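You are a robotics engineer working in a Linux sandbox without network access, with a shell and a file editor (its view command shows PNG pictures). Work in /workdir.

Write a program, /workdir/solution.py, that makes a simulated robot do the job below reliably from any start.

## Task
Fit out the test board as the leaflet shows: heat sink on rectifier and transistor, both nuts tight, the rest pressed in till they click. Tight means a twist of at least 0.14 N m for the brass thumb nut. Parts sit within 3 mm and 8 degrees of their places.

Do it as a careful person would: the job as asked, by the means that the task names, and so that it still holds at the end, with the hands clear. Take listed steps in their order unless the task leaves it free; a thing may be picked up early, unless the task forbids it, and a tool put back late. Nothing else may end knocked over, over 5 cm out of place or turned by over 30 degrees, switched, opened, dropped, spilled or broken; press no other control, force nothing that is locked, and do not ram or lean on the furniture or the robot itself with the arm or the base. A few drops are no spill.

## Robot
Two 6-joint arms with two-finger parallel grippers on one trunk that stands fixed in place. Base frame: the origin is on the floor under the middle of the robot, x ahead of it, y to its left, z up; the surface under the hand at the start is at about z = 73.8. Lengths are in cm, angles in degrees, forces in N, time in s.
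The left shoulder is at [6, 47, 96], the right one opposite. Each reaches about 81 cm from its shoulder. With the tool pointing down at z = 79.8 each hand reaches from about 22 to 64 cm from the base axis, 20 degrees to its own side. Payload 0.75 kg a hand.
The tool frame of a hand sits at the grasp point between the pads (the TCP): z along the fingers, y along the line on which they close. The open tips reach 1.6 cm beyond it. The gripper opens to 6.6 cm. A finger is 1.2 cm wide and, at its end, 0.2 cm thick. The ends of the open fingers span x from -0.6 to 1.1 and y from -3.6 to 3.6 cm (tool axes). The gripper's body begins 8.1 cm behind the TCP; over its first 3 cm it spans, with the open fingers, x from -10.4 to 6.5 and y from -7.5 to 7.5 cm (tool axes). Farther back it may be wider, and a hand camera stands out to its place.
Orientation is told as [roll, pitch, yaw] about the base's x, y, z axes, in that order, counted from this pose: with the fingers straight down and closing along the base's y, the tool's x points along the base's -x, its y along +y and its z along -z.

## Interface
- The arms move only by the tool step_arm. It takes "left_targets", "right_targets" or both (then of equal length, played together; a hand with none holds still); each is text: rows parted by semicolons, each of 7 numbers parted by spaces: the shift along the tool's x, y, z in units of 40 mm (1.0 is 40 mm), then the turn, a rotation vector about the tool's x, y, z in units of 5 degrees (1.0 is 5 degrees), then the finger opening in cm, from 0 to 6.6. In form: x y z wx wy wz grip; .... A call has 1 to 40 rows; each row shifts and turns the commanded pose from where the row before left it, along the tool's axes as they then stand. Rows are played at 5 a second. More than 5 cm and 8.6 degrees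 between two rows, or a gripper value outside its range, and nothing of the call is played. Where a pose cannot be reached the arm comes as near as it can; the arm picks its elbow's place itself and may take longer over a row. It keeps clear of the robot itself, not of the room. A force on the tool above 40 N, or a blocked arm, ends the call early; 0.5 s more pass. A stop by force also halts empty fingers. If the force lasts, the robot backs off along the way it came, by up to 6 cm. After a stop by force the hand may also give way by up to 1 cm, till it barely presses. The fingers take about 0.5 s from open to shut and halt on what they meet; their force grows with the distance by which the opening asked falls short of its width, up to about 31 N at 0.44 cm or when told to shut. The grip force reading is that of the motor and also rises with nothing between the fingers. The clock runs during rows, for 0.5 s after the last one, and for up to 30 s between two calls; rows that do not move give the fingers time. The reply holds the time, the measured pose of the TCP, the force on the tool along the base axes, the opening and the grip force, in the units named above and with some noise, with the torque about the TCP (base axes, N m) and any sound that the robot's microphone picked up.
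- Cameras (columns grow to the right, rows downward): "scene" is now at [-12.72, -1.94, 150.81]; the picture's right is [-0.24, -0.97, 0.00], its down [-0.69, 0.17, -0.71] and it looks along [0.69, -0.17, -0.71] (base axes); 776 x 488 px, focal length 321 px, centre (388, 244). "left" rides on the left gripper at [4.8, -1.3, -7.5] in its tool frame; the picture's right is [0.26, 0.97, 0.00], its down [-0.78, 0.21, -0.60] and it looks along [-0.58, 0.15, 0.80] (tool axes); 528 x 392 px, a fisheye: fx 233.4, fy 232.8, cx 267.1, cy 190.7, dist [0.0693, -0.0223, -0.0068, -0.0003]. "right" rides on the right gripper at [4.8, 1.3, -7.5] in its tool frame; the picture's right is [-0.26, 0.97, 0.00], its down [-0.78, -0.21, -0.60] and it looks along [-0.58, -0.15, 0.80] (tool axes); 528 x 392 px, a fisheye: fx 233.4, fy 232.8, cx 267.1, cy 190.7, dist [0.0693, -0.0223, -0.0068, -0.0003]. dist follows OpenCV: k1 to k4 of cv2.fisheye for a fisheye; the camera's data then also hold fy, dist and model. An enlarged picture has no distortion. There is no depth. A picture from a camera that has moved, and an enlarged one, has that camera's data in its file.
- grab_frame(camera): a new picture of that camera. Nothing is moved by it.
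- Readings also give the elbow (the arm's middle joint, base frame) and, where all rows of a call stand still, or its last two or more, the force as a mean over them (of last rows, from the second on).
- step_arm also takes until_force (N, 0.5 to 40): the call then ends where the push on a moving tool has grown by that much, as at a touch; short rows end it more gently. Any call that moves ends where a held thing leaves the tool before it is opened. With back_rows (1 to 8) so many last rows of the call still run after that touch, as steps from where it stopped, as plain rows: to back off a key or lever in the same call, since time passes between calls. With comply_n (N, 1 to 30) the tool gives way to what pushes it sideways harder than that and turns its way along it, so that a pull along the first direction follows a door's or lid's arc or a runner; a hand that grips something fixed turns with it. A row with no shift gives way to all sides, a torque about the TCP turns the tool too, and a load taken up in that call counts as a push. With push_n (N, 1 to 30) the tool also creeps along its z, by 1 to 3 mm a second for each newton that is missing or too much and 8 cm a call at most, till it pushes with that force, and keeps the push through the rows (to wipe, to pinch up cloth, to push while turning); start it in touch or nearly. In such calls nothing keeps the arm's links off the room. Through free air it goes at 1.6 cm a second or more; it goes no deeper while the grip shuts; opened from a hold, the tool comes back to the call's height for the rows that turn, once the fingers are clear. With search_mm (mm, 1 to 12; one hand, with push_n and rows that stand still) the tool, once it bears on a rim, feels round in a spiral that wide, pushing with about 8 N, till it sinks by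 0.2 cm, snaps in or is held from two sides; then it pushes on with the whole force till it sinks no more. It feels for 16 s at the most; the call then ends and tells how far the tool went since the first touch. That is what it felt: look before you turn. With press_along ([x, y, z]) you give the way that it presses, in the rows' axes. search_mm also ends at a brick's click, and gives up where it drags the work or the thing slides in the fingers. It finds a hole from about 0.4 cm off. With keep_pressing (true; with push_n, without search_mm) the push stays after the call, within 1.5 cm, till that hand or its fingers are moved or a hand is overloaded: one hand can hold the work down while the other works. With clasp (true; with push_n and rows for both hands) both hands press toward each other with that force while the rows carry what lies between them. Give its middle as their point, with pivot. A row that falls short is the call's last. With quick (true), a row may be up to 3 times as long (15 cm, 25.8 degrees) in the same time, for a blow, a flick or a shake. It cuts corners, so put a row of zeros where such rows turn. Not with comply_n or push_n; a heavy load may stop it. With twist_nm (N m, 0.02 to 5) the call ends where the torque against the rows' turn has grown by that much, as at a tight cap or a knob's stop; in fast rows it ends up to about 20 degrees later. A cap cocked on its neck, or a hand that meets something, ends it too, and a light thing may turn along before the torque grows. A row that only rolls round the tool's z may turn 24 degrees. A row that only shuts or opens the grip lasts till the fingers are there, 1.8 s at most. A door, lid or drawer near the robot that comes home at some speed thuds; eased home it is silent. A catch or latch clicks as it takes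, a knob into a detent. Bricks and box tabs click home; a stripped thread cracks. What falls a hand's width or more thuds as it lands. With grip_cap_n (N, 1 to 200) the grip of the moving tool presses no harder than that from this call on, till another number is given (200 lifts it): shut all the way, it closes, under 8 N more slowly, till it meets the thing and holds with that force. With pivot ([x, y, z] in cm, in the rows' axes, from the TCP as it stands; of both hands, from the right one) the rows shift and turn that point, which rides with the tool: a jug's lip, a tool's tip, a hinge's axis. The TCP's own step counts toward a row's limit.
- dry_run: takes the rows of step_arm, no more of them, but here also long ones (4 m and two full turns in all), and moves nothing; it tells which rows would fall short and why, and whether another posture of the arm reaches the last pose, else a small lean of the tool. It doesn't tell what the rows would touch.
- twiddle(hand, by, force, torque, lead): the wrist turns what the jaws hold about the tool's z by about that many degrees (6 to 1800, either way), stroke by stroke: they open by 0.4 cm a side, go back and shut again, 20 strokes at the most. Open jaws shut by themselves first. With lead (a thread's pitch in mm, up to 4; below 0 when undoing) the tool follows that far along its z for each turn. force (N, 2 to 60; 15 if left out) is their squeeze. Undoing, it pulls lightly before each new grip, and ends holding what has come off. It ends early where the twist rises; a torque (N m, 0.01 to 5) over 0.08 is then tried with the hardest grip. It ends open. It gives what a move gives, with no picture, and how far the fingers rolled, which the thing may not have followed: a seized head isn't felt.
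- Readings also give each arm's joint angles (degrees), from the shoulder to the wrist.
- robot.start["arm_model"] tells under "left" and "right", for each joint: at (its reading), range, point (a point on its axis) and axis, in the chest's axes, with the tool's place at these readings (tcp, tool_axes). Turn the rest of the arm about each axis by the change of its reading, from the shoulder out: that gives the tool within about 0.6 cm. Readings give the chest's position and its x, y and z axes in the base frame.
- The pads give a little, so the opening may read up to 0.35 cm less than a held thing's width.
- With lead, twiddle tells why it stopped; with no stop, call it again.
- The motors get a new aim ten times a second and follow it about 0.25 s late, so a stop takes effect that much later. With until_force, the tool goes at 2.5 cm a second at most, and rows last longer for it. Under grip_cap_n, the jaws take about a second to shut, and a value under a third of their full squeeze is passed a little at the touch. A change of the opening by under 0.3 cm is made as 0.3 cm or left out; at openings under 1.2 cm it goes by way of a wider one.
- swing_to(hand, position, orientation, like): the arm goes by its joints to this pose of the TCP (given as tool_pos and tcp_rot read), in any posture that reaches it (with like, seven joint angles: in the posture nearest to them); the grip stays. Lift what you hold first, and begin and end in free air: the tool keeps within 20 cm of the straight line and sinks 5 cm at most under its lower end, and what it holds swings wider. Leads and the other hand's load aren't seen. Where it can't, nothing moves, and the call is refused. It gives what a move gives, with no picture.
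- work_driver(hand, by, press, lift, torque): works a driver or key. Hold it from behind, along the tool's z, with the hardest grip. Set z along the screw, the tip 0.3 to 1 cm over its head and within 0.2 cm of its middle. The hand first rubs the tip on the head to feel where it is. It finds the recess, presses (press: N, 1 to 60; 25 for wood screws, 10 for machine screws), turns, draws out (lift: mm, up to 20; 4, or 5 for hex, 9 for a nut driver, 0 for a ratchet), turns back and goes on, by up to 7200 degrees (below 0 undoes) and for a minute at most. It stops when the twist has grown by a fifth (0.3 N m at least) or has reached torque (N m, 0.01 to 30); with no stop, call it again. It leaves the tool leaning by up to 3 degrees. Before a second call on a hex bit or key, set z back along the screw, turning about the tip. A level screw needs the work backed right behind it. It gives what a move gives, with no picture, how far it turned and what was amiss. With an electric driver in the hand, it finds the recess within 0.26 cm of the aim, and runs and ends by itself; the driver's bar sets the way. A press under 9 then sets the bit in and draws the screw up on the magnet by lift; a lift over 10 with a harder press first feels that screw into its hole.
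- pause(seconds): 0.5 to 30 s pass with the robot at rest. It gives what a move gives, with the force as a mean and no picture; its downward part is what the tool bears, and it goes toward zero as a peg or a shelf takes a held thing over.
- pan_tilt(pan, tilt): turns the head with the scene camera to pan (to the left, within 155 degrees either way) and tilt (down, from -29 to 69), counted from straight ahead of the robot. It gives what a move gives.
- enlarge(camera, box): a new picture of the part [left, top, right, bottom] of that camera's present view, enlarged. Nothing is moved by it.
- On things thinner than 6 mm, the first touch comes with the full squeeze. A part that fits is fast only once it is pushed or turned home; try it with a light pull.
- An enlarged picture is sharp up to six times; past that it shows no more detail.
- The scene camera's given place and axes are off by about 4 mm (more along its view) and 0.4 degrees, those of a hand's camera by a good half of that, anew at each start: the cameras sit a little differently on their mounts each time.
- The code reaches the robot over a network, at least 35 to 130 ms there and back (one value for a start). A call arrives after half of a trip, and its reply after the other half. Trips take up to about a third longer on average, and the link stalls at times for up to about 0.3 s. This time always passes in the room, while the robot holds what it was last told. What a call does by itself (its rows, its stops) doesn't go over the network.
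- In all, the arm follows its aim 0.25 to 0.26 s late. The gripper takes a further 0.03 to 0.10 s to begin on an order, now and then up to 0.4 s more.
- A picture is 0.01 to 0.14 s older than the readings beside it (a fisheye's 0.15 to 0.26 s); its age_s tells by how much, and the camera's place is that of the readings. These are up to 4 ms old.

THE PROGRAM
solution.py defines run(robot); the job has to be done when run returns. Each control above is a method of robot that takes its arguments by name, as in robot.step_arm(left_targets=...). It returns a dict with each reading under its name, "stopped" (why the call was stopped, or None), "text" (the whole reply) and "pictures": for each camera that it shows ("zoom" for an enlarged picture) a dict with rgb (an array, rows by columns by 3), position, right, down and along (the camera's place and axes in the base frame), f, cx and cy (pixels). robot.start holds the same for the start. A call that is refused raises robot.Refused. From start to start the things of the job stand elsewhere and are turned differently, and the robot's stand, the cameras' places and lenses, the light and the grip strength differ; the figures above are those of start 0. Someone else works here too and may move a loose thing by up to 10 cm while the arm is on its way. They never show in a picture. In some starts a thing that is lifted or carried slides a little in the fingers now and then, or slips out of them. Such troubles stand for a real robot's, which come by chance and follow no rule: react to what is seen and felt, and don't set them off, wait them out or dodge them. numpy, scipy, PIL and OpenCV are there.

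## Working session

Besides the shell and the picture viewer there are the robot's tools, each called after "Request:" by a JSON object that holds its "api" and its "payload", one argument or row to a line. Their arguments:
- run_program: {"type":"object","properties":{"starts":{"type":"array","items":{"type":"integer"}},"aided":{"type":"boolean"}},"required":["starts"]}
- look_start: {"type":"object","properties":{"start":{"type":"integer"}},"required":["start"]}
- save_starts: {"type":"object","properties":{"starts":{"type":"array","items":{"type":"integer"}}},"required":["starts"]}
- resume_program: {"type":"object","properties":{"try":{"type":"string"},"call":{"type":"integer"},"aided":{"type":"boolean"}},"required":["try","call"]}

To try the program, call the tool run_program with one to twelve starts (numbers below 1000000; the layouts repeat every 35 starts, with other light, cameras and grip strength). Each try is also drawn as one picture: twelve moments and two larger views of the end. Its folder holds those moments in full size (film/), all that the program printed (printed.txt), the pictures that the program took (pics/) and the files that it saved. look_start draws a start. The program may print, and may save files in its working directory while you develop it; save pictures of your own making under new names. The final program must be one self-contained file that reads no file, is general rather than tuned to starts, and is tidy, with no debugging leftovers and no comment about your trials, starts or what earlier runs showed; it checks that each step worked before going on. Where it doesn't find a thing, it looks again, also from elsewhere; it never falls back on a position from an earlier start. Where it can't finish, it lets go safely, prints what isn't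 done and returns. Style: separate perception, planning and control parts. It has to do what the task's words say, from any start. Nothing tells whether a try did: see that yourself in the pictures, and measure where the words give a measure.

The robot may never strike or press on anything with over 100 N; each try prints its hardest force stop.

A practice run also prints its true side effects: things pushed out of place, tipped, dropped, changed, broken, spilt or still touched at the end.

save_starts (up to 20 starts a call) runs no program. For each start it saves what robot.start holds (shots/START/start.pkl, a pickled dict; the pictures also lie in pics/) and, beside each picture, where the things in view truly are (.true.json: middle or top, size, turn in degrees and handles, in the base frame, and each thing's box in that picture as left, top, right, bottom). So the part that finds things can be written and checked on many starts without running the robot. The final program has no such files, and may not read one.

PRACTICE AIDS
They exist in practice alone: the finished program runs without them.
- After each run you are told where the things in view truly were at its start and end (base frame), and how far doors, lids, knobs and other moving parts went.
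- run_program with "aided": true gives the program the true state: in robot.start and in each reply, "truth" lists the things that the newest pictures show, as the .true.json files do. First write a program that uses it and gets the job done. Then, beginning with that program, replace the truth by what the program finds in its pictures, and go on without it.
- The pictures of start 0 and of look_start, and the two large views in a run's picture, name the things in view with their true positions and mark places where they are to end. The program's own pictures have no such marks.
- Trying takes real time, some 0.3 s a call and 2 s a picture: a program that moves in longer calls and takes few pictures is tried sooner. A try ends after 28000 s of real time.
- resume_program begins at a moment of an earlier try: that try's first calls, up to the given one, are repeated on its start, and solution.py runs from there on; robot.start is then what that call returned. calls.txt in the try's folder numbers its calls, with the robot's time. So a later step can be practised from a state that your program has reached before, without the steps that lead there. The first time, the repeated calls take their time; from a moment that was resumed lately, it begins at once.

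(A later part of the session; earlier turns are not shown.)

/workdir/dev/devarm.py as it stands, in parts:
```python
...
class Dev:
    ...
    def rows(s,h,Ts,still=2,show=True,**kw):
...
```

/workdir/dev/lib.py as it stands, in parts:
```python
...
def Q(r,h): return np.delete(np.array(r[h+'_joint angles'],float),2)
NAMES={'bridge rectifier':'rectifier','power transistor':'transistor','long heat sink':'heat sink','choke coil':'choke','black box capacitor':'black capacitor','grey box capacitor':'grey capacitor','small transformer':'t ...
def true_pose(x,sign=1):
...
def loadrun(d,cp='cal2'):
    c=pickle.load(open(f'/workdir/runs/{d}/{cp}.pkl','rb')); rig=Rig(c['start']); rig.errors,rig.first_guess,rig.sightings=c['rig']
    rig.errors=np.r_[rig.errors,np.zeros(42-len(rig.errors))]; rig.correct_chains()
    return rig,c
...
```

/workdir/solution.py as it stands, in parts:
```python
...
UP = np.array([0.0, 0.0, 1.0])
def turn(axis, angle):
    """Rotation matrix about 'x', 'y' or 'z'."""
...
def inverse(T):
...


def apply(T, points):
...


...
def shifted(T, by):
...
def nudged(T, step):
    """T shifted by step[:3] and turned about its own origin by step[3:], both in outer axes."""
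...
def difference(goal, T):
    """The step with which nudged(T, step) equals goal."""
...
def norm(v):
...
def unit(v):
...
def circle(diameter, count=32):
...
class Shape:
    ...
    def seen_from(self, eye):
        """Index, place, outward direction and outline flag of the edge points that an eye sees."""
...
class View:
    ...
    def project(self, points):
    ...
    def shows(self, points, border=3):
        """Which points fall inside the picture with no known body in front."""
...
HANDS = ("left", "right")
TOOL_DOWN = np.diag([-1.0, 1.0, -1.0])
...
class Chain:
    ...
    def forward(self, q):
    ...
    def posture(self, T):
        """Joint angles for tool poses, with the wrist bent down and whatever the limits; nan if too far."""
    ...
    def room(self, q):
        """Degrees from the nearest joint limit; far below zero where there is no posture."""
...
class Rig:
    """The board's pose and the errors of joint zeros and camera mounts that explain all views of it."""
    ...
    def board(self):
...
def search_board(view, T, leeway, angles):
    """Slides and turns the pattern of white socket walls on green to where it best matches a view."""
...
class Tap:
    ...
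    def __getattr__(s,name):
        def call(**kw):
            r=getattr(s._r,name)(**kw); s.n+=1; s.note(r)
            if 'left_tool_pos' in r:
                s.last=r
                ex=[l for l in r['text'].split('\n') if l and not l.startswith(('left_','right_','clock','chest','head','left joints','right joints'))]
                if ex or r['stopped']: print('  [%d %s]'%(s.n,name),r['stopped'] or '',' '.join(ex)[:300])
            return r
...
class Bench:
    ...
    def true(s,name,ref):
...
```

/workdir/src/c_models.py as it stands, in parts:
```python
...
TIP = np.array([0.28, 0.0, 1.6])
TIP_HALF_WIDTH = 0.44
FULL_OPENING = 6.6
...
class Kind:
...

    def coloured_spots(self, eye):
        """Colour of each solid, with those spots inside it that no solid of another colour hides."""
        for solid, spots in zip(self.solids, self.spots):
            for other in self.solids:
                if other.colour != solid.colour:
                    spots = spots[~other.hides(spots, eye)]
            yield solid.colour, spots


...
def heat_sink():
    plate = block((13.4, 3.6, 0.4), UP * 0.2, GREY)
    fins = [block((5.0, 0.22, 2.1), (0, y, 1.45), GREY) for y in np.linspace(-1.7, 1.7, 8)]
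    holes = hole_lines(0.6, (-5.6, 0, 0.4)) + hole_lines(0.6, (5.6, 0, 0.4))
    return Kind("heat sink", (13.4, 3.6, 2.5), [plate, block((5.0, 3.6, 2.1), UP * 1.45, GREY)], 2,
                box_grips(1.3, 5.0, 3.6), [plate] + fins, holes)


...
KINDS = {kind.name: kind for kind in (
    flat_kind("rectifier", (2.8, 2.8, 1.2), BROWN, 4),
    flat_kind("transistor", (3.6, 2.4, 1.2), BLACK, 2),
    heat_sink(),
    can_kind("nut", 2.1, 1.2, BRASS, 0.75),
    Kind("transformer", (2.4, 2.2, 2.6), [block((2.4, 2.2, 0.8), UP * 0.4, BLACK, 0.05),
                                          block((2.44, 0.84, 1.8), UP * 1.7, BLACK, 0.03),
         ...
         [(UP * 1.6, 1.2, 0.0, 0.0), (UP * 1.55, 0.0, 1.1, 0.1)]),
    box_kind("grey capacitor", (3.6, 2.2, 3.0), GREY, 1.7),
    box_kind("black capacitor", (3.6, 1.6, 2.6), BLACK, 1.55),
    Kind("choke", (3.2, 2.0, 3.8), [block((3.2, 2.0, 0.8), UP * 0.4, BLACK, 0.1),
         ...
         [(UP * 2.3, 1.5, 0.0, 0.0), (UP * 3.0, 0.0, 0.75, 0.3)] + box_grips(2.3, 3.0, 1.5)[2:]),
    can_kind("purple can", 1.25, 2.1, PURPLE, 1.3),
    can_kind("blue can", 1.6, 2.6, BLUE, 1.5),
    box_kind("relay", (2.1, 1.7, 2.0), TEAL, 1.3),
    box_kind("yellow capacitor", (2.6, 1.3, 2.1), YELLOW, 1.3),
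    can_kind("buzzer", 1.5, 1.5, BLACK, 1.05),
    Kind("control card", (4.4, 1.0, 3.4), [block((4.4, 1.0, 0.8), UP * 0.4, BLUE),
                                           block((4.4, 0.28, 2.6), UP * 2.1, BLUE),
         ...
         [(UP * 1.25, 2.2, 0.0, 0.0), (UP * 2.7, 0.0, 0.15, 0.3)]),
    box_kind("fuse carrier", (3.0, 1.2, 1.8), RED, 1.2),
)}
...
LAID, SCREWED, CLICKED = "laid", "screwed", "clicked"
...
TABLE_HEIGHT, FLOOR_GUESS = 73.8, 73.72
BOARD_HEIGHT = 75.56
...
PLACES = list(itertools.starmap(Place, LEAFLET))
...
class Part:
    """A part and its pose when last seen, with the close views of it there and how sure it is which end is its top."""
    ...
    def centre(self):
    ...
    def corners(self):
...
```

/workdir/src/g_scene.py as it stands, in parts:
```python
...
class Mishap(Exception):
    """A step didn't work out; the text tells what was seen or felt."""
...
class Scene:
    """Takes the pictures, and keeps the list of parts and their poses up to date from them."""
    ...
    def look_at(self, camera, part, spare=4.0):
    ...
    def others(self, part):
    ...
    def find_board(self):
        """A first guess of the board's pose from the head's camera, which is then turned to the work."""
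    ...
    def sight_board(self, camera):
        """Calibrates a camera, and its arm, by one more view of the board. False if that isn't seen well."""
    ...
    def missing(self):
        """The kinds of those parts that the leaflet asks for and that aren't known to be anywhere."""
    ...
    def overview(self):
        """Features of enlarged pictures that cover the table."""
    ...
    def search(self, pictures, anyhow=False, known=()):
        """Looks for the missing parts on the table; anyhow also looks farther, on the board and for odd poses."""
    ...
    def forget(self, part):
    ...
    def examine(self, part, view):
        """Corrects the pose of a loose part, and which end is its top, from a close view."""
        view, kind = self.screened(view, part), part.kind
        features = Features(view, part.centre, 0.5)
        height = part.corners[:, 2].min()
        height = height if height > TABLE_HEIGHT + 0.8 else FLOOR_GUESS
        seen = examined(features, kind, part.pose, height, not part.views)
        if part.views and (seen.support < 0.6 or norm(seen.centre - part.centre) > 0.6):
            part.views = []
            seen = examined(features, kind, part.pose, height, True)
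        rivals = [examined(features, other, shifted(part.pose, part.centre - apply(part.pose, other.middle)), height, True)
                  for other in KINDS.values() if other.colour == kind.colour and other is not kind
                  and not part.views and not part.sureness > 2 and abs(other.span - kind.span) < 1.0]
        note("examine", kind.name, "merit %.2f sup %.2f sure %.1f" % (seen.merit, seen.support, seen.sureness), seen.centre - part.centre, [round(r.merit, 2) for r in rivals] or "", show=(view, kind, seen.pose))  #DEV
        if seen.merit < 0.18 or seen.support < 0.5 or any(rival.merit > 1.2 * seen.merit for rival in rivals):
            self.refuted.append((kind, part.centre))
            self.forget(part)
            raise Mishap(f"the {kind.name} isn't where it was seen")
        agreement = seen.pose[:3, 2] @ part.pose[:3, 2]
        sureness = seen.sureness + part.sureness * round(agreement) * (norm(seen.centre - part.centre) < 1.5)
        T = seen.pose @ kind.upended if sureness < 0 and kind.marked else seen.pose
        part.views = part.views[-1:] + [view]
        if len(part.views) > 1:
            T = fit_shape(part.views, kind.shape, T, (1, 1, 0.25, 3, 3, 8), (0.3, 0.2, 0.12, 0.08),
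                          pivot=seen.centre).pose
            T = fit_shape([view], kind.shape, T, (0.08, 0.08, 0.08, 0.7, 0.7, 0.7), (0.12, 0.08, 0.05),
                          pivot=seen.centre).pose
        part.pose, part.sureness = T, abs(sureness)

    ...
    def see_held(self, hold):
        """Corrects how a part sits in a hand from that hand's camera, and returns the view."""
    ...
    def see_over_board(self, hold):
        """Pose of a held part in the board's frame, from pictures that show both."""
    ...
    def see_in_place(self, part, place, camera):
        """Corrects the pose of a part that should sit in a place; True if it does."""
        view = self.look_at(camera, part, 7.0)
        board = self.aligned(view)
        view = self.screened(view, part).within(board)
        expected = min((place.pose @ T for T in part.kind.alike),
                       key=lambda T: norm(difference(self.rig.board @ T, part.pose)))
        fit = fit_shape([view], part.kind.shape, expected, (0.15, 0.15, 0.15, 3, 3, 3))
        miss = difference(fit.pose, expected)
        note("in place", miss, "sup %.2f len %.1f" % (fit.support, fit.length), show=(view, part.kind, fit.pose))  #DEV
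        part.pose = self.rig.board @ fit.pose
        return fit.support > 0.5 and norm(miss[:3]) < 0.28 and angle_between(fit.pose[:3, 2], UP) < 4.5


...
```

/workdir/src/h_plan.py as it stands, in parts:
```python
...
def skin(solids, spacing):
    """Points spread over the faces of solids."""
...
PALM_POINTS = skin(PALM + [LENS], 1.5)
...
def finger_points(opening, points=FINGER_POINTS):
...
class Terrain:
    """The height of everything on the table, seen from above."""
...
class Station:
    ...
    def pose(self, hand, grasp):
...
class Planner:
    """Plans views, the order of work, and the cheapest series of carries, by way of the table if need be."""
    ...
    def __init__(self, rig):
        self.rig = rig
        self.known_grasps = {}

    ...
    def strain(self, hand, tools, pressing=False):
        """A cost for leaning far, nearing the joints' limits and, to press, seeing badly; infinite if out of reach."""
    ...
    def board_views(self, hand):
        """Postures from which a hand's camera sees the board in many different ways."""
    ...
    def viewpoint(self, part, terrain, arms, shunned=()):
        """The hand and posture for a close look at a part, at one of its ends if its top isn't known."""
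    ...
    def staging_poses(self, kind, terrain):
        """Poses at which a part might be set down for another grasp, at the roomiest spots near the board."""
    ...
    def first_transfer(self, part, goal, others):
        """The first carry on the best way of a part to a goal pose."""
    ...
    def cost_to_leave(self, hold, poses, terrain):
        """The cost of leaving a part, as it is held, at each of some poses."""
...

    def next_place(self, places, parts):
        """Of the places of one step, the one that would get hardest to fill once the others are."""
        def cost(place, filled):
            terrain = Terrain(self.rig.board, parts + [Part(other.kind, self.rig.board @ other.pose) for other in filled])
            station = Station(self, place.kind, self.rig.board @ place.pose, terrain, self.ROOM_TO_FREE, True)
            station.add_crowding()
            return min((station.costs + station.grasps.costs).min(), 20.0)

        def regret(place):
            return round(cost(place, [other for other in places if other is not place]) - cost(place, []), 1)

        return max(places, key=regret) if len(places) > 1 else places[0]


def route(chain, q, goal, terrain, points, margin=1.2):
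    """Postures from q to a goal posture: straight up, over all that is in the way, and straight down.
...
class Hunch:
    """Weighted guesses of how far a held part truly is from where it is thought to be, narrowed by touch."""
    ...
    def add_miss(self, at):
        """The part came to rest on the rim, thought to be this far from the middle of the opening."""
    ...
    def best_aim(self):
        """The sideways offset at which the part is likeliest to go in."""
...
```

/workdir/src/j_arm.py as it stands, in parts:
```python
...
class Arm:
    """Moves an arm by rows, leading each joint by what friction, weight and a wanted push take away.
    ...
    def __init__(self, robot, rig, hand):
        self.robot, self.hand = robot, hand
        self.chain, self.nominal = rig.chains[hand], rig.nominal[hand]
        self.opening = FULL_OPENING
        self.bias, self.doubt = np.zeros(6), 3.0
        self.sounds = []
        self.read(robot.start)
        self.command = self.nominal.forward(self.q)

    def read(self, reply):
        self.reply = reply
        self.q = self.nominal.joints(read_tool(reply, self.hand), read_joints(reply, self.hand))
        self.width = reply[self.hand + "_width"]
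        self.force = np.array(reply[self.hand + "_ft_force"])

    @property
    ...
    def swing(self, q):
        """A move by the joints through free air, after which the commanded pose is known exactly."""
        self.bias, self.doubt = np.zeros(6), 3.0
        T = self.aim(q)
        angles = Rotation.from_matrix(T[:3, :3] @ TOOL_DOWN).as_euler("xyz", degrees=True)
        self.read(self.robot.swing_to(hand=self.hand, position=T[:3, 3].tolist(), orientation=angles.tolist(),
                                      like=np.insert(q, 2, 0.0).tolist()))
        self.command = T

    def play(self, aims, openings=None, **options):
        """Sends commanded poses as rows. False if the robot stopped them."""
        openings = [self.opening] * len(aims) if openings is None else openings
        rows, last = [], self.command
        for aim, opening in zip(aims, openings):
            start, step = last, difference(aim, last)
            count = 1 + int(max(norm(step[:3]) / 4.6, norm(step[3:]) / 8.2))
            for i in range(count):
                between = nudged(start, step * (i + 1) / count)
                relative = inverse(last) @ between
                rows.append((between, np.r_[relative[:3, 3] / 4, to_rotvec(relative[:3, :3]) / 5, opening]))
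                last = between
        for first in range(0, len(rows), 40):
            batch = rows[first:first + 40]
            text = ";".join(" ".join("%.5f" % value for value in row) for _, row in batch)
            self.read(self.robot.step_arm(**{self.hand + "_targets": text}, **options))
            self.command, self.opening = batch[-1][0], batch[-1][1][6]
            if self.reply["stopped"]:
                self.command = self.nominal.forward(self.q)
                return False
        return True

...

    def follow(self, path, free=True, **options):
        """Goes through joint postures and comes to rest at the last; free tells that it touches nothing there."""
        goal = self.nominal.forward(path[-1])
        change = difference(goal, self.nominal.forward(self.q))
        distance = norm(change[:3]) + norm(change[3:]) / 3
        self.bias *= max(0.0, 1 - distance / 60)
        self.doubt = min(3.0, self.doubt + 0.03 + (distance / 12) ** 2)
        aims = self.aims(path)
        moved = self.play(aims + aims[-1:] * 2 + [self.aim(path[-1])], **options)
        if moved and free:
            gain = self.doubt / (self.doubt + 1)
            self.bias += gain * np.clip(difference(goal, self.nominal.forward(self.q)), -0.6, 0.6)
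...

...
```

```bash
cd /workdir; python3 - <<'E'
p='src/j_arm.py'; s=open(p).read()
s=s.replace('''        self.sounds = []
        self.read(robot.start)''','''        self.heard = ""
        self.read(robot.start)''')
s=s.replace('''        self.force = np.array(reply[self.hand + "_ft_force"])
''','''        self.heard += "".join(line for line in reply.get("text", "").splitlines() if line.startswith("heard"))
''')
a=s.index('    def follow(')
s=s[:a]+'''    def follow(self, path, free=True, opening=None):
        """Goes through joint postures and comes to rest at the last; free tells that it touches nothing there.

        A new opening is taken halfway.
        """
        goal = self.nominal.forward(path[-1])
        change = difference(goal, self.nominal.forward(self.q))
        distance = norm(change[:3]) + norm(change[3:]) / 3
        self.bias *= max(0.0, 1 - distance / 60)
        self.doubt = min(3.0, self.doubt + 0.03 + (distance / 12) ** 2)
        aims = self.aims(path)
        aims += aims[-1:] * 2 + [self.aim(path[-1])]
        self.play(aims, [self.opening if opening is None or 2 * i < len(path) else opening for i in range(len(aims))])
        if free:
            gain = self.doubt / (self.doubt + 1)
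            self.bias += gain * np.clip(difference(goal, self.nominal.forward(self.q)), -0.6, 0.6)
            self.doubt *= 1 - gain

    def bear_down(self, path, force, rows=3):
        """Goes through joint postures and then, over some rows, builds up a downward push at the fingertips."""
        torques = self.chain.torques(path[-1], -UP * force, apply(self.chain.forward(path[-1]), TIP))
        shares = np.r_[np.zeros(len(path)), np.linspace(0, 1, rows + 1)[1:], 1.0]
        self.play(self.aims(np.vstack([path] + [path[-1]] * (rows + 1)), np.outer(shares, torques)))

    def line(self, *poses, step=0.5, start=None):
        """Postures along straight ways through tool poses."""
        tools, start = [], self.tool if start is None else start
        for T in poses:
            change = difference(T, start)
            count = max(1, math.ceil(max(norm(change[:3]), norm(change[3:]) / 4) / step))
            tools += [nudged(start, change * (i + 1) / count) for i in range(count)]
            start = T
        path = self.chain.posture(np.array(tools))
        if not np.isfinite(path).all():
            raise Mishap("a pose is out of reach")
        return path

    def rise(self, height):
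        self.follow(self.line(shifted(self.tool, UP * height)))

    def relax(self):
        """Takes all push off the tool where it stands."""
        self.play([self.aim(self.q)] * 2)

    def set_fingers(self, opening, **options):
        self.play([self.command] * 3, [opening] * 3, **options)
'''
s=s.replace('"""Sends commanded poses as rows. False if the robot stopped them."""','"""Sends commanded poses as rows."""')
s=s.replace('''                self.command = self.nominal.forward(self.q)
                return False
        return True
''','''                self.command, self.lost = self.nominal.forward(self.q), True
                raise Mishap(f"the {self.hand} arm stopped: {self.reply['stopped']}")
''')
s=s.replace('''        self.heard = ""
''','''        self.heard, self.lost = "", True
''')
s=s.replace('''        self.command = T

    def play''','''        self.command, self.lost = T, False

    def play''')
open(p,'w').write(s)
p='src/c_models.py'; s=open(p).read()
s=s.replace('''    def coloured_spots''','''    def nearest_like(self, T, other):
        """Of the poses that look the same as T, the one turned most like another."""
        relative = T[:3, :3].T @ other[:3, :3]
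        angle = math.degrees(math.atan2(relative[1, 0] - relative[0, 1], relative[0, 0] + relative[1, 1]))
        step = 360 / self.folds if self.folds else 1e-3
        return T @ pose(turn("z", round(angle / step) * step))

    def levelled(self, T):
        """A round part's pose spun about its axis till its x is level."""
        return T if self.folds else T @ pose(turn("z", math.degrees(math.atan2(-T[2, 0], T[2, 1]))))

    def coloured_spots''')
open(p,'w').write(s)
p='src/g_scene.py'; s=open(p).read()
s=s.replace("part.pose, part.sureness = T, abs(sureness)","part.pose, part.sureness = kind.levelled(T), abs(sureness)")
s=s.replace('''        expected = min((place.pose @ T for T in part.kind.alike),
                       key=lambda T: norm(difference(self.rig.board @ T, part.pose)))
''','''        expected = part.kind.nearest_like(place.pose, inverse(self.rig.board) @ part.pose)
''')
open(p,'w').write(s)
E
cat > src/k_skills.py <<'E'


# =============================================================================================
# Control: handling parts
# =============================================================================================

class Hold:
    """A part between an arm's fingers; grip is its pose in the tool's frame."""

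    def __init__(self, arm, part, grip, width):
        self.arm, self.part, self.grip, self.width = arm, part, grip, width

    def follow(self):
        self.part.pose = self.arm.tool @ self.grip

    def tool_for(self, T, height=0.0):
        """The tool's pose with which the part is at a pose, or so far over it."""
        return shifted(T, UP * height) @ inverse(self.grip)

    @property
    def firm(self):
        return abs(self.arm.width - self.width + 0.1) < 0.45 * min(1.0, self.width)


class Worker:
    """The skills: moving about, picking parts up, setting them down and fixing them in their places."""

    PARKING = {"left": pose(TOOL_DOWN, (30.0, 44.0, 105.0)), "right": pose(TOOL_DOWN, (30.0, -44.0, 105.0))}
    TOUCH, PRESS, HARD_PRESS = 2.5, 22.0, 32.0

    def __init__(self, rig, arms, scene, planner):
        self.rig, self.arms, self.scene, self.planner = rig, arms, scene, planner
        self.hold = None

    def terrain(self):
        """Everything but a held part; a blanket lies over the table while no part is known."""
        parts = self.scene.others(self.hold and self.hold.part)
        return Terrain(self.rig.board, parts, TABLE_HEIGHT + 5.0 * (not self.scene.parts))

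    def parked(self, arm):
        return norm(arm.tool[:3, 3] - self.PARKING[arm.hand][:3, 3]) < 6

    def park(self, arm):
        if not self.parked(arm):
            self.go(arm, arm.chain.posture(self.PARKING[arm.hand]), FULL_OPENING)

    def go(self, arm, q, opening=None):
        points = [finger_points(arm.width), finger_points(opening or arm.width), PALM_POINTS]
        if self.hold and self.hold.arm is arm:
            points.append(apply(self.hold.grip, skin(self.hold.part.kind.solids, 0.5)))
        if arm.chain.room(q) < -4:
            raise Mishap("a pose is out of reach")
        arm.follow(route(arm.chain, arm.q, q, self.terrain(), np.vstack(points)), opening=opening)

    def travel(self, arm, q, opening=None):
        """Takes an arm to a posture over all things, with the other arm out of the way."""
        for other in self.arms.values():
            if other is not arm:
                self.park(other)
        self.go(arm, q, opening)

    def inspect(self, part):
        """Looks at a part closely, from more sides if need be, till it is clear how it lies."""
        eyes = []
        for _ in range(3):
            hand, q = self.planner.viewpoint(part, self.terrain(), self.arms, eyes)
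            self.travel(self.arms[hand], q, FULL_OPENING)
            view = self.scene.look_at(hand, part)
            self.scene.examine(part, view)
            eyes.append(view.eye)
            if part.sureness >= 0.9:
                return
        part.sureness = 0.9

    def pick(self, part, transfer):
        """Takes hold of a part. False if it turns out to lie otherwise than was planned for."""
        arm, kind = self.arms[transfer.hand], part.kind
        tool = transfer.start @ transfer.grasp
        height = part.corners[:, 2].max() + 1.3 - apply(tool, TIP)[2]
        opening = min(FULL_OPENING, transfer.width + self.planner.ROOM_TO_PICK)
        self.travel(arm, arm.chain.posture(shifted(tool, UP * height)), opening)
        self.scene.examine(part, self.scene.look_at(arm.hand, part, 3.0))
        start = kind.nearest_like(part.pose, transfer.start)
        change = difference(start, transfer.start)
        if norm(change[:3]) > 0.5 or norm(change[3:]) > 8:
            return False
        tool = start @ transfer.grasp
        arm.follow(arm.line(shifted(tool, UP * height), tool))
        for _ in range(2):
            miss = apply(arm.tool, TIP) - apply(tool, TIP)
            if 0.15 < norm(miss) < 0.45:
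                arm.follow(arm.line(tool))
        note("arrive", miss, difference(arm.tool, tool)[3:])  #DEV
        part.views = []
        if norm(miss) > 0.45:
            raise Mishap(f"the fingers didn't get down around the {kind.name}")
        arm.set_fingers(0.0)
        grip = inverse(arm.tool) @ start
        grip[1, 3] -= apply(grip @ transfer.grasp, TIP)[1]
        hold = Hold(arm, part, grip, transfer.width)
        note("width", arm.width, round(transfer.width, 2))  #DEV
        if not hold.firm:
            width = arm.width
            arm.set_fingers(opening)
            raise Mishap(f"the fingers closed to {width:.1f} cm on the {kind.name}")
        self.hold = hold
        return True

    def carry(self, T, height):
        """Takes the held part to a height over a pose and looks how it now sits in the fingers."""
        hold = self.hold
        self.travel(hold.arm, hold.arm.chain.posture(hold.tool_for(T, height)))
        hold.follow()
        if not hold.firm:
            raise Mishap(f"the {hold.part.kind.name} has slipped")
        self.scene.see_held(hold)
        if not np.isfinite(self.planner.cost_to_leave(hold, T[None], self.terrain())[0]):
            note("would collide or not reach")  #DEV
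            if self.planner.strain(hold.arm.hand, hold.tool_for(T, 0.6)) == np.inf:
                raise Mishap(f"the {hold.part.kind.name} has turned in the fingers")

    def lower(self, T, top, bottom, force):
        """Lowers the held part gently between two heights over a pose, and tells how far from that pose it stops."""
        hold, arm = self.hold, self.hold.arm
        above = hold.tool_for(T, top)
        clear = shifted(arm.tool, UP * max(0.0, top - difference(arm.tool @ hold.grip, T)[2]))
        path = [arm.line(clear, above, above, step=0.3), arm.line(hold.tool_for(T, bottom), step=0.15, start=above)]
        arm.bear_down(np.vstack(path), force)
        hold.follow()
        if not hold.firm:
            raise Mishap(f"the {hold.part.kind.name} has slipped")
        return difference(hold.part.pose, T)[:3]

    def release(self, room):
        """Opens the fingers and lifts them off the part."""
        hold, arm = self.hold, self.hold.arm
        arm.relax()
        hold.follow()
        arm.set_fingers(min(FULL_OPENING, hold.width + room))
        self.hold = None
        arm.rise(hold.part.corners[:, 2].max() + 1.5 - apply(arm.tool, TIP)[2])

    def put_down(self, T):
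        """Sets the held part on the table and sees how it stands."""
        hold = self.hold
        self.carry(T, 1.6)
        off = self.lower(T, 0.6, -0.15, 1.5)
        note("put down", off)  #DEV
        if off[2] > 0.6:
            raise Mishap(f"the {hold.part.kind.name} met something over the table")
        self.release(self.planner.ROOM_TO_PICK)
        self.scene.examine(hold.part, self.scene.look_at(hold.arm.hand, hold.part, 3.0))

    def set_aside(self):
        """Sets the held part down at any free spot, in any way that it can rest."""
        hold = self.hold
        hold.arm.rise(2.5)
        hold.follow()
        self.scene.see_held(hold)
        terrain = self.terrain()
        poses = np.array(self.planner.staging_poses(hold.part.kind, terrain))
        poses = (poses[:, None] @ hold.part.kind.alike).reshape(-1, 4, 4)
        costs = self.planner.cost_to_leave(hold, poses, terrain)
        if not np.isfinite(costs.min()):
            raise Mishap(f"there is no way to set the {hold.part.kind.name} down")
        self.put_down(poses[costs.argmin()])

    def feel_way_in(self, place, goal):
        """Brings the held part into the mouth of its socket or onto its studs, and returns its seat's pose."""
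        hold, arm = self.hold, self.hold.arm
        seat = self.rig.board @ goal
        self.carry(seat, place.entry + 1.6)
        for _ in range(4):
            arm.follow(arm.line(shifted(arm.tool, UP * 0.3), hold.tool_for(seat, place.entry + 0.6)))
            hold.follow()
            fit = self.scene.see_over_board(hold)
            frame = hold.part.pose @ inverse(fit.pose)
            seat = frame @ goal
            hunch = Hunch(frame[:3, :3] @ fit.covariance[:3, :3] @ frame[:3, :3].T, 0.13)
            aim, drift = 0.45 * unit(arm.tool[:3, 1] * (1, 1, 0)), np.zeros(3)
            for count in range(6):
                entry = place.entry - hunch.height
                off = self.lower(shifted(seat, aim - drift), entry + 0.4, entry - 0.35, self.TOUCH) + aim - drift
                note(" peck", aim[:2], "->", off[:2], "z %.2f" % (off[2] - place.entry), difference(hold.part.pose, seat)[3:], truth(hold.part, place))  #DEV
                if count and off[2] < entry - 0.2:
                    return shifted(seat, off * (1, 1, 0) - UP * hunch.height)
                hunch.add_miss(off - UP * place.entry)
                drift += (off - aim) * (1, 1, 0) / (count + 2.5)
                aim = hunch.best_aim()
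        raise Mishap(f"the {hold.part.kind.name} didn't go into its place")

    def sink(self, seat, force):
        """Pushes the held part on down to its seat, and tells how high over that it stays."""
        hold, arm = self.hold, self.hold.arm
        arm.bear_down(arm.line(hold.tool_for(seat, -0.1), step=0.15), force, 3 + round(force / 5))
        hold.follow()
        note(" sink", force, difference(hold.part.pose, seat), arm.heard, truth(hold.part))  #DEV
        return difference(hold.part.pose, seat)[2]

    def lay(self, place, goal):
        part, hand = self.hold.part, self.hold.arm.hand
        for _ in range(3):
            if self.sink(self.feel_way_in(place, goal), self.TOUCH) < 0.22:
                break
            self.hold.arm.rise(place.entry + 0.5)
        else:
            raise Mishap(f"the {part.kind.name} doesn't lie flat")
        self.release(self.planner.ROOM_TO_FREE)
        if not self.scene.see_in_place(part, place, hand):
            raise Mishap(f"the {part.kind.name} isn't seen in its place")

    def click(self, place, goal):
        part, arm = self.hold.part, self.hold.arm
        seat = self.feel_way_in(place, goal)
        arm.heard = ""
        self.sink(seat, self.PRESS)
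        self.release(self.planner.ROOM_TO_FREE)
        in_place = self.scene.see_in_place(part, place, arm.hand)
        if "snap" not in arm.heard and not (in_place and self.press_top(part)):
            raise Mishap(f"the {part.kind.name} didn't click")

    def press_top(self, part):
        """Pushes on a part's top with shut fingers; True if it clicks."""
        for shift in (0.0, 0.25):
            hand, tool = self.planner.pusher(part, self.terrain(), shift)
            arm = self.arms[hand]
            self.travel(arm, arm.chain.posture(shifted(tool, UP * 1.5)), 0.0)
            arm.follow(arm.line(shifted(tool, UP * 0.4)))
            arm.heard = ""
            arm.bear_down(arm.line(shifted(tool, -UP * 0.15), step=0.15), self.HARD_PRESS, 8)
            note(" top", difference(arm.tool, tool), arm.heard, truth(part))  #DEV
            arm.relax()
            arm.rise(2.0)
            if "snap" in arm.heard:
                return True
        return False

    def screw(self, place, goal):
        raise Mishap("not yet")
E
cat > src/m_job.py <<'E'


# =============================================================================================
# The job
# =============================================================================================

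class Job:
    """Works through the leaflet, and gets over mishaps by looking again and trying anew."""

    TRIES = 6

    def __init__(self, robot):
        self.rig = Rig(robot.start)
        self.arms = {hand: Arm(robot, self.rig, hand) for hand in HANDS}
        self.scene = Scene(robot, self.rig, self.arms)
        self.planner = Planner(self.rig)
        self.worker = Worker(self.rig, self.arms, self.scene, self.planner)

    @property
    def open_places(self):
        return [place for place in PLACES if all(part.place is not place for part in self.scene.parts)]

    def prepare(self):
        """Clears the view, finds the board, calibrates both arms against it and finds the parts."""
        for hand, arm in self.arms.items():
            arm.swing(arm.chain.posture(Worker.PARKING[hand]))
        if not (self.scene.find_board() or self.scene.find_board()):
            raise Mishap("the board isn't seen")
        for hand, arm in self.arms.items():
            for q in self.planner.board_views(hand):
                self.worker.travel(arm, q)
                self.scene.sight_board(hand)
        self.survey()

    def survey(self):
        for arm in self.arms.values():
            self.worker.park(arm)
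        pictures = self.scene.overview()
        self.scene.survey(pictures)
        if self.scene.missing():
            self.scene.search(pictures, anyhow=True)
        note("survey: missing", [kind.name for kind in self.scene.missing()])  #DEV

    def part_for(self, place):
        """A loose part of the right kind; of two, the left one goes to the left place."""
        if not any(part.kind is place.kind and not part.place for part in self.scene.parts):
            self.survey()
        parts = sorted((part for part in self.scene.parts if part.kind is place.kind and not part.place),
                       key=lambda part: -part.centre[1])
        if not parts:
            raise Mishap(f"no {place.kind.name} is found")
        places = sorted((other for other in self.open_places if other.kind is place.kind), key=lambda other: other.at[0])
        return parts[min(places.index(place), len(parts) - 1)]

    def bring(self, place):
        """Takes a part to a place, regrasping it on the table as needed, and fixes it there."""
        worker, part = self.worker, self.part_for(place)
        for _ in range(7):
            if not part.views or part.sureness < 0.9:
                worker.inspect(part)
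            transfer = self.planner.first_transfer(part, self.rig.board @ place.pose, self.scene.others(part))
            if not worker.pick(part, transfer):
                continue
            if not transfer.final:
                worker.put_down(transfer.end)
                continue
            fix = {LAID: worker.lay, SCREWED: worker.screw, CLICKED: worker.click}[place.fixing]
            fix(place, inverse(self.rig.board) @ transfer.end)
            part.place = place
            return
        raise Mishap(f"the {place.kind.name} keeps lying wrong")

    def recover(self):
        """Frees the hands after a mishap and looks at the table anew."""
        worker, hold = self.worker, self.worker.hold
        if hold and hold.firm:
            worker.set_aside()
        elif hold:
            worker.hold = None
            self.scene.forget(hold.part)
        self.survey()

    def fill(self, place):
        for attempt in range(self.TRIES):
            try:
                if attempt:
                    self.recover()
                return self.bring(place)
            except Mishap as mishap:
                print("Trying again:", mishap)
                on_mishap(self)  #DEV
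        raise Mishap(f"gave up on the {place.kind.name}")

    def build(self):
        while self.open_places:
            step = [place for place in self.open_places if place.step == self.open_places[0].step]
            self.fill(self.planner.next_place(step, [part for part in self.scene.parts if part.place]))
            on_progress(self)  #DEV


def run(robot):
    job = Job(robot)
    try:
        job.prepare()
        job.build()
    except Mishap as mishap:
        print("Stopped:", mishap)
E
python3 - <<'E'
p='/workdir/src/h_plan.py'; s=open(p).read()
s=s.replace('''    def next_place(''','''    def pusher(self, part, terrain, shift):
        """The hand and the tool's pose for shut fingertips on a part's top, shifted along it."""
        top = apply(part.pose, (shift, 0.0, part.kind.size[2]))
        rots = [turn("z", heading) @ turn("y", -lean) @ TOOL_DOWN @ turn("z", roll) for roll in (0, 180)
                for lean in range(0, 61, 10) for heading in range(0, 360, 10)]
        tools = np.array([pose(rot, top - rot @ (TIP + np.sign(-rot[2, 0].round(2)) * np.array([TIP_HALF_WIDTH, 0, 0])))
                          for rot in rots])
        crowding = terrain.crowding(tools + pose(np.zeros((3, 3)), UP * 0.45) * np.array([[1], [1], [1], [0]]), 0.0)
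        costs = np.array([self.strain(hand, tools, True) + crowding for hand in HANDS])
        if not np.isfinite(costs.min()):
            raise Mishap(f"no hand reaches the top of the {part.kind.name}")
        hand, best = np.unravel_index(costs.argmin(), costs.shape)
        return HANDS[hand], tools[best]

    def next_place(''')
s=s.replace("terrain.crowding(tools + pose(np.zeros((3, 3)), UP * 0.45) * np.array([[1], [1], [1], [0]]), 0.0)","terrain.crowding(pose(None, UP * 0.45) @ tools, 0.0)")
open(p,'w').write(s)
E
cat > dev/harness.py <<'E'


# ---- development harness
import pickle,os,sys,time,io
np.set_printoptions(suppress=True,linewidth=200,precision=2,floatmode='fixed')
NAMES={'bridge rectifier':'rectifier','power transistor':'transistor','long heat sink':'heat sink','choke coil':'choke','black box capacitor':'black capacitor','grey box capacitor':'grey capacitor','small transformer':'transformer','yellow box capacitor':'yellow capacitor','plug-in relay':'relay','blue can capacitor':'blue can','purple can capacitor':'purple can','fuse carrier':'fuse carrier','control card':'control card','round buzzer':'buzzer','brass thumb nut':'nut'}
class G: tap=None; job=None; log=None; loud=False; shows=0; stop=None; cpu=time.process_time()
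class Tap:
    def __init__(s,robot): s._r=robot; s.start=robot.start; s.Refused=robot.Refused; s.n=0; s.now=robot.start.get('truth') or []; s.clock=0; s.last=robot.start
    def __getattr__(s,name):
        if name.startswith('__'): raise AttributeError(name)
        def call(**kw):
            r=getattr(s._r,name)(**kw); s.n+=1; s.now=r.get('truth') or []
            if 'left_tool_pos' in r:
                s.last=r; s.clock=r['clock']
                ex=[l for l in r['text'].split('\n') if l and not l.startswith(('left_','right_','clock','chest','head','left joints','right joints'))]
                if ex or r['stopped']: note('  <%s>'%name,r['stopped'] or '',' '.join(ex)[:400])
            return r
        return call
def overlay(view,kind,T):
    im=np.clip(view.image,0,255).astype(np.uint8).copy()
    i,p,a,o=kind.shape.seen_from(apply(inverse(T),view.eye)); w=apply(T,p); w=w[view.shows(w)] if len(w) else w
    for u,v in view.project(w): cv2.circle(im,(int(u*16),int(v*16)),14,(255,0,255),-1,cv2.LINE_AA,4)
    return im
def note(*a,quiet=0,show=None):
    if G.log is None: G.log=open('log.txt','a')
    n=G.tap.n if G.tap else 0
    line='%d '%n+' '.join(str(x) for x in a if x is not None)
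    if show:
        os.makedirs('ov',exist_ok=True); G.shows+=1
        cv2.imwrite('ov/%04d_%d.jpg'%(n,G.shows),overlay(*show)[...,::-1])
    G.log.write(line+'\n'); G.log.flush()
    if G.loud and not quiet: print(line)
def truth(part,place=None):
    l=[x for x in G.tap.now if NAMES.get(x['name'])==part.kind.name]
    if not l: return None
    x=min(l,key=lambda x:norm(np.subtract(x['centre'],part.centre))); c=np.array(x['centre'])
    B=G.job.rig.board[:3,3]; B=np.array([round((B[0]-3.3)/5)*5+3.3,round((B[1]-.2)/5)*5+.2,75.56])
    p=min((p for p in PLACES if p.kind is part.kind),key=lambda p:norm(B+[p.at[1],-p.at[0],0]-c))
    return 'true %s yaw %.0f tilt %.0f'%(c-B-[p.at[1],-p.at[0],p.at[2]+part.kind.middle[2]],x['yaw'],x['tilt'])
class Pk(pickle.Pickler):
    def persistent_id(s,o):
        if isinstance(o,Kind): return ('k',o.name)
        if isinstance(o,Place): return ('p',PLACES.index(o))
        if isinstance(o,Tap): return ('r',0)
        if isinstance(o,type) and globals().get(o.__name__) is o and o.__module__==Job.__module__: return ('c',o.__name__)
    def reducer_override(s,o):
        if type(o).__module__==Job.__module__ and not isinstance(o,type) and hasattr(o,'__dict__') and not callable(o):
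            d=dict(o.__dict__)
            if isinstance(o,View): d['image']=np.clip(o.image,0,255).astype(np.float16)
            if isinstance(o,Planner): d['known_grasps']={}
            return (object.__new__,(type(o),),d)
        return NotImplemented
class Un(pickle.Unpickler):
    def persistent_load(s,i): return {'k':lambda:KINDS[i[1]],'p':lambda:PLACES[i[1]],'r':lambda:G.tap,'c':lambda:globals()[i[1]]}[i[0]]()
def checkpoint(job,extra=None):
    Pk(open('cp%d.pkl'%G.tap.n,'wb')).dump((job,G.tap.n,extra)); note('CHECKPOINT clock %.0f cpu %.0f'%(G.tap.clock,time.process_time()-G.cpu),[p.kind.name[:5] for p in job.scene.parts if p.place][-2:])
def load(f):
    job,n,extra=Un(open(f,'rb')).load()
    if G.tap: G.tap.n=n
    for v in [v for p in job.scene.parts for v in p.views]+list(job.scene.lenses.values()): v.image=v.image.astype(np.float32)
    G.job=job; G.extra=extra; return job
def begin(robot,state=None):
    G.tap=Tap(robot)
    G.job=load('/workdir/runs/'+state) if state else Job(G.tap)
    return G.job
class Enough(Exception): pass
def on_progress(job):
    checkpoint(job)
    if G.stop and G.stop(job): raise Enough
def on_mishap(job):
    import traceback; e=sys.exc_info()[1]; note('MISHAP',e,[f.name for f in traceback.extract_tb(e.__traceback__)][1:]); checkpoint(job)
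    G.mishaps=getattr(G,'mishaps',0)+1
    if G.mishaps>getattr(G,'max_mishaps',99): raise Enough
E
cat > dev/mk.sh <<'E'
#!/bin/bash
cd /workdir; cat src/*.py dev/harness.py $1 > solution.py; python3 -m py_compile solution.py
E
cat > dev/x1.py <<'E'
def run(robot):
    job=begin(robot); G.stop=lambda job: len(job.open_places)<=15; G.max_mishaps=1
    try:
        job.prepare(); checkpoint(job); job.build()
    except (Enough,Mishap) as e: print('end',e)
E
sed -i 's/^for _f in sorted(glob.glob(.\/workdir\/src\/\*.py.)):/for _f in sorted(glob.glob("\/workdir\/src\/*.py"))+["\/workdir\/dev\/harness.py"]:/' dev/lib.py
cat > dev/r5.py <<'E'
exec(open('/workdir/dev/lib.py').read())
import sys
os.chdir('/tmp'); out=[]
def note(*a,**k): out.append(' '.join(map(str,a[2:])))
for s in map(int,sys.argv[1:]):
    st=pickle.load(open(f'/workdir/shots/{s}/start.pkl','rb')); rig=Rig(st)
    rig.first_guess=search_board(rig.view(st['pictures']['scene'],'scene'),pose(turn('z',-90),[52,5,BOARD_HEIGHT]),(20,14),range(-9,10,3))
    tr={}
    for c in ('scene','left','right'):
        for x in json.load(open(f'/workdir/shots/{s}/pics/000_{c}.true.json'))['things']: tr[x['name'],tuple(x['centre'])]=x
    parts=[Part(*true_pose(x)) for x in tr.values() if x['name'] in NAMES]
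    for p in parts: p.pose=p.kind.levelled(p.pose)
    pl=Planner(rig); print(s,rig.board[:3,3]); todo=list(PLACES)
    while todo:
        t=time.time(); place=pl.next_place([p for p in todo if p.step==todo[0].step],[p for p in parts if p.place]); todo.remove(place); t1=time.time()-t
        c=[p for p in parts if p.kind is place.kind and not p.place]; goal=rig.board@place.pose
        if not c: parts.append(Part(place.kind,goal)); parts[-1].place=place; continue
        p=c[0]; out.clear(); t=time.time()
        for n in range(4):
            try: x=pl.first_transfer(p,goal,[o for o in parts if o is not p])
            except Mishap: out.append('NONE'); break
            p.pose=x.end
            if x.final: break
        p.pose=goal; p.place=place
        print('  ',place.kind.name[:9].ljust(9),'%.1f+%.1fs'%(t1,time.time()-t),' | '.join(out))
E
OMP_NUM_THREADS=1 python3 dev/r5.py 2 8
```

```text
2 [58.25  0.12 75.56]
   transisto 0.3+0.2s left final cost 7.0 w 4.2 lean 50 50 room 22 2
   rectifier 0.0+0.6s right stage cost 8.0 w 2.8 lean 30 30 room 24 6 | left final cost 5.7 w 2.8 lean 50 50 room 16 0
   heat sink 0.0+0.3s left final cost 4.3 w 6.1 lean 50 50 room 10 7
   nut       0.2+0.1s left final cost 2.1 w 2.1 lean 35 35 room 12 9
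   black cap 0.5+0.2s left final cost 3.6 w 3.6 lean 40 50 room 11 3
   choke     0.3+0.2s right final cost 3.5 w 3.0 lean 35 60 room 10 5
   transform 0.2+0.1s right final cost 2.0 w 2.4 lean 30 30 room 26 9
   grey capa 0.1+0.2s right final cost 3.3 w 3.6 lean 40 50 room 18 4
   black cap 0.0+0.1s left final cost 2.3 w 3.6 lean 45 45 room 25 12
   blue can  0.5+0.1s left final cost 2.4 w 1.6 lean 40 50 room 8 10
   purple ca 0.4+0.2s left final cost 3.7 w 1.2 lean 40 50 room 18 3
   blue can  0.3+0.1s right final cost 2.4 w 1.6 lean 45 45 room 29 13
   relay     0.2+0.3s right stage cost 3.8 w 2.1 lean 15 15 room 8 18 | left final cost 2.2 w 2.1 lean 30 30 room 9 7
   yellow ca 0.0+0.5s left stage cost 4.2 w 2.6 lean 0 0 room 18 23 | left final cost 2.5 w 2.6 lean 45 45 room 28 17
   control c 0.1+0.2s right stage cost 5.0 w 4.4 lean 52 45 room 23 25 | left final cost 2.2 w 4.4 lean 35 35 room 11 10
   fuse carr 0.0+0.3s right stage cost 4.0 w 3.0 lean 45 45 room 10 22 | left final cost 1.6 w 3.0 lean 10 10 room 14 11
8 [57.38 -6.25 75.56]
   rectifier 0.3+0.2s right final cost 5.4 w 3.9 lean 46 50 room 22 3
   transisto 0.0+0.2s right final cost 5.4 w 3.6 lean 50 50 room 21 1
   heat sink 0.0+0.6s right stage cost 5.7 w 5.0 lean 10 10 room 18 26 | right final cost 4.0 w 6.1 lean 45 45 room 16 8
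   choke     0.5+0.4s right stage cost 4.1 w 3.0 lean 15 14 room 27 14 | right final cost 2.4 w 3.0 lean 51 45 room 17 16
   transform 0.3+0.1s right final cost 1.6 w 2.4 lean 15 15 room 37 13
   grey capa 0.2+0.1s right final cost 2.3 w 3.6 lean 45 45 room 11 16
   black cap 0.1+0.1s right final cost 2.7 w 3.6 lean 40 50 room 36 7
   black cap 0.0+0.4s left stage cost 6.3 w 3.6 lean 30 30 room 4 10 | left final cost 3.9 w 3.6 lean 35 55 room 16 2
   purple ca 0.6+1.4s left stage cost 4.2 w 1.2 lean 0 0 room 19 7 | right final cost 2.5 w 1.2 lean 45 45 room 10 23
   blue can  0.4+0.3s NONE
   blue can  0.3+0.1s right final cost 2.3 w 1.6 lean 45 45 room 20 17
   relay     0.2+0.1s right final cost 2.2 w 2.1 lean 30 30 room 20 7
   yellow ca 0.0+0.5s left stage cost 4.3 w 2.6 lean 0 0 room 14 8 | left final cost 2.7 w 2.6 lean 45 45 room 22 8
   buzzer    0.4+0.2s right final cost 1.6 w 1.5 lean 0 0 room 13 13
   control c 0.2+0.3s right stage cost 4.4 w 4.4 lean 42 55 room 27 11 | right final cost 1.6 w 4.4 lean 15 15 room 32 11
   fuse carr 0.0+0.2s right final cost 3.7 w 3.0 lean 40 50 room 5 7
```

```bash
cd /workdir; dev/mk.sh dev/x1.py
```

```text
(no output)
```

Request:
{"api": "run_program", "payload": {
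  "starts": [14,2],
  "aided": true
}}

```text
start 14: the program ran to its end; ended at 254 s after 104 calls; force stops 0; side effects: none; picture: runs/025_start14/film.png
truly, at the start (base frame, cm): bridge rectifier middle [28.7, -30.6, 74.4], turned 1.0 degrees; power transistor middle [39.7, 23.4, 74.4], turned -58.0 degrees; long heat sink middle [29.3, -8.2, 75.0], turned -107.0 degrees; choke coil middle [41.0, -36.5, 74.7], turned -5.0 degrees; black box capacitor middle [36.7, -14.9, 74.6], turned 19.0 degrees; black box capacitor middle [24.0, 24.5, 74.6], turned -116.0 degrees; grey box capacitor middle [34.9, -29.0, 74.9], turned 171.0 degrees; small transformer middle [30.4, -21.1, 75.1], turned 116.0 degrees; yellow box capacitor middle [36.0, 17.7, 74.4], turned 108.0 degrees; plug-in relay middle [28.2, -45.4, 74.5], turned 35.0 degrees; blue can capacitor middle [31.1, 26.3, 74.6], turned 51.0 degrees; blue can capacitor middle [43.7, -19.3, 74.6], turned -171.0 degrees; purple can capacitor middle [32.0, 13.7, 74.4], turned 118.0 degrees; fuse carrier middle [46.6, -41.6, 74.1], turned -107.0 degrees; control card middle [35.7, -46.5, 73.9], turned -59.0 degrees; round buzzer middle [35.2, -24.6, 74.5], turned 2.0 degrees
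truly, at the end (base frame, cm): power transistor middle [49.3, 1.2, 76.2], turned 90.0 degrees; long heat sink middle [49.4, 3.2, 78.0], turned -90.0 degrees; choke coil middle [41.0, -36.5, 74.7], turned -5.0 degrees; black box capacitor middle [36.7, -14.9, 74.6], turned 19.0 degrees; black box capacitor middle [24.0, 24.5, 74.6], turned -116.0 degrees; grey box capacitor middle [34.9, -29.0, 74.9], turned 171.0 degrees; small transformer middle [30.4, -21.1, 75.1], turned 116.0 degrees; yellow box capacitor middle [36.0, 17.7, 74.4], turned 108.0 degrees; plug-in relay middle [28.2, -45.4, 74.5], turned 35.0 degrees; blue can capacitor middle [31.1, 26.3, 74.6], turned 51.0 degrees; blue can capacitor middle [43.7, -19.3, 74.6], turned -171.0 degrees; purple can capacitor middle [32.0, 13.7, 74.4], turned 118.0 degrees; fuse carrier middle [46.6, -41.6, 74.1], turned -107.0 degrees; control card middle [35.7, -46.5, 73.9], turned -59.0 degrees; round buzzer middle [35.2, -24.6, 74.5], turned 2.0 degrees; brass thumb nut middle [29.8, 4.2, 74.4], turned -172.0 degrees
end

start 2: the program ran to its end; ended at 185 s after 76 calls; force stops 0; side effects: none; picture: runs/025_start2/film.png
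truly, at the start (base frame, cm): bridge rectifier middle [53.3, -15.2, 74.4], turned -22.0 degrees; power transistor middle [56.1, 18.7, 74.4], turned 55.0 degrees; long heat sink middle [43.4, 1.7, 75.0], turned -92.0 degrees; choke coil middle [46.9, -29.6, 74.7], turned 81.0 degrees; black box capacitor middle [45.0, -9.3, 74.6], turned -147.0 degrees; black box capacitor middle [50.1, 19.1, 74.6], turned -174.0 degrees; grey box capacitor middle [39.4, -20.2, 74.9], turned 69.0 degrees; small transformer middle [55.8, -40.9, 74.8], turned 51.0 degrees; yellow box capacitor middle [47.7, 12.7, 74.4], turned 16.0 degrees; plug-in relay middle [62.1, -18.6, 74.8], turned -44.0 degrees; blue can capacitor middle [44.8, 19.9, 74.6], turned 113.0 degrees; blue can capacitor middle [51.5, -46.6, 74.3], turned -150.0 degrees; purple can capacitor middle [44.9, 25.1, 74.4], turned 133.0 degrees; fuse carrier middle [44.0, -37.8, 74.4], turned 123.0 degrees; control card middle [48.6, -22.4, 74.2], turned -1.0 degrees; brass thumb nut middle [40.2, 21.2, 74.4], turned -153.0 degrees
truly, at the end (base frame, cm): bridge rectifier middle [53.3, -15.2, 74.4], turned -22.0 degrees; power transistor middle [64.3, 1.2, 76.2], turned 90.0 degrees; long heat sink middle [43.4, 1.7, 75.0], turned -92.0 degrees; choke coil middle [46.9, -29.6, 74.7], turned 81.0 degrees; black box capacitor middle [45.0, -9.3, 74.6], turned -147.0 degrees; black box capacitor middle [50.1, 19.1, 74.6], turned -174.0 degrees; grey box capacitor middle [39.4, -20.2, 74.9], turned 69.0 degrees; small transformer middle [55.8, -40.9, 74.8], turned 51.0 degrees; yellow box capacitor middle [47.7, 12.7, 74.4], turned 16.0 degrees; plug-in relay middle [62.1, -18.6, 74.8], turned -44.0 degrees; blue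 can capacitor middle [44.8, 19.9, 74.6], turned 113.0 degrees; blue can capacitor middle [51.5, -46.6, 74.3], turned -150.0 degrees; purple can capacitor middle [44.9, 25.1, 74.4], turned 133.0 degrees; fuse carrier middle [44.0, -37.8, 74.4], turned 123.0 degrees; control card middle [48.6, -22.4, 74.2], turned -1.0 degrees; round buzzer middle [56.5, -33.5, 74.5], turned 24.0 degrees
Trying again: no way is found to take the rectifier to its place
Trying again: no way is found to take the rectifier to its place
end
```

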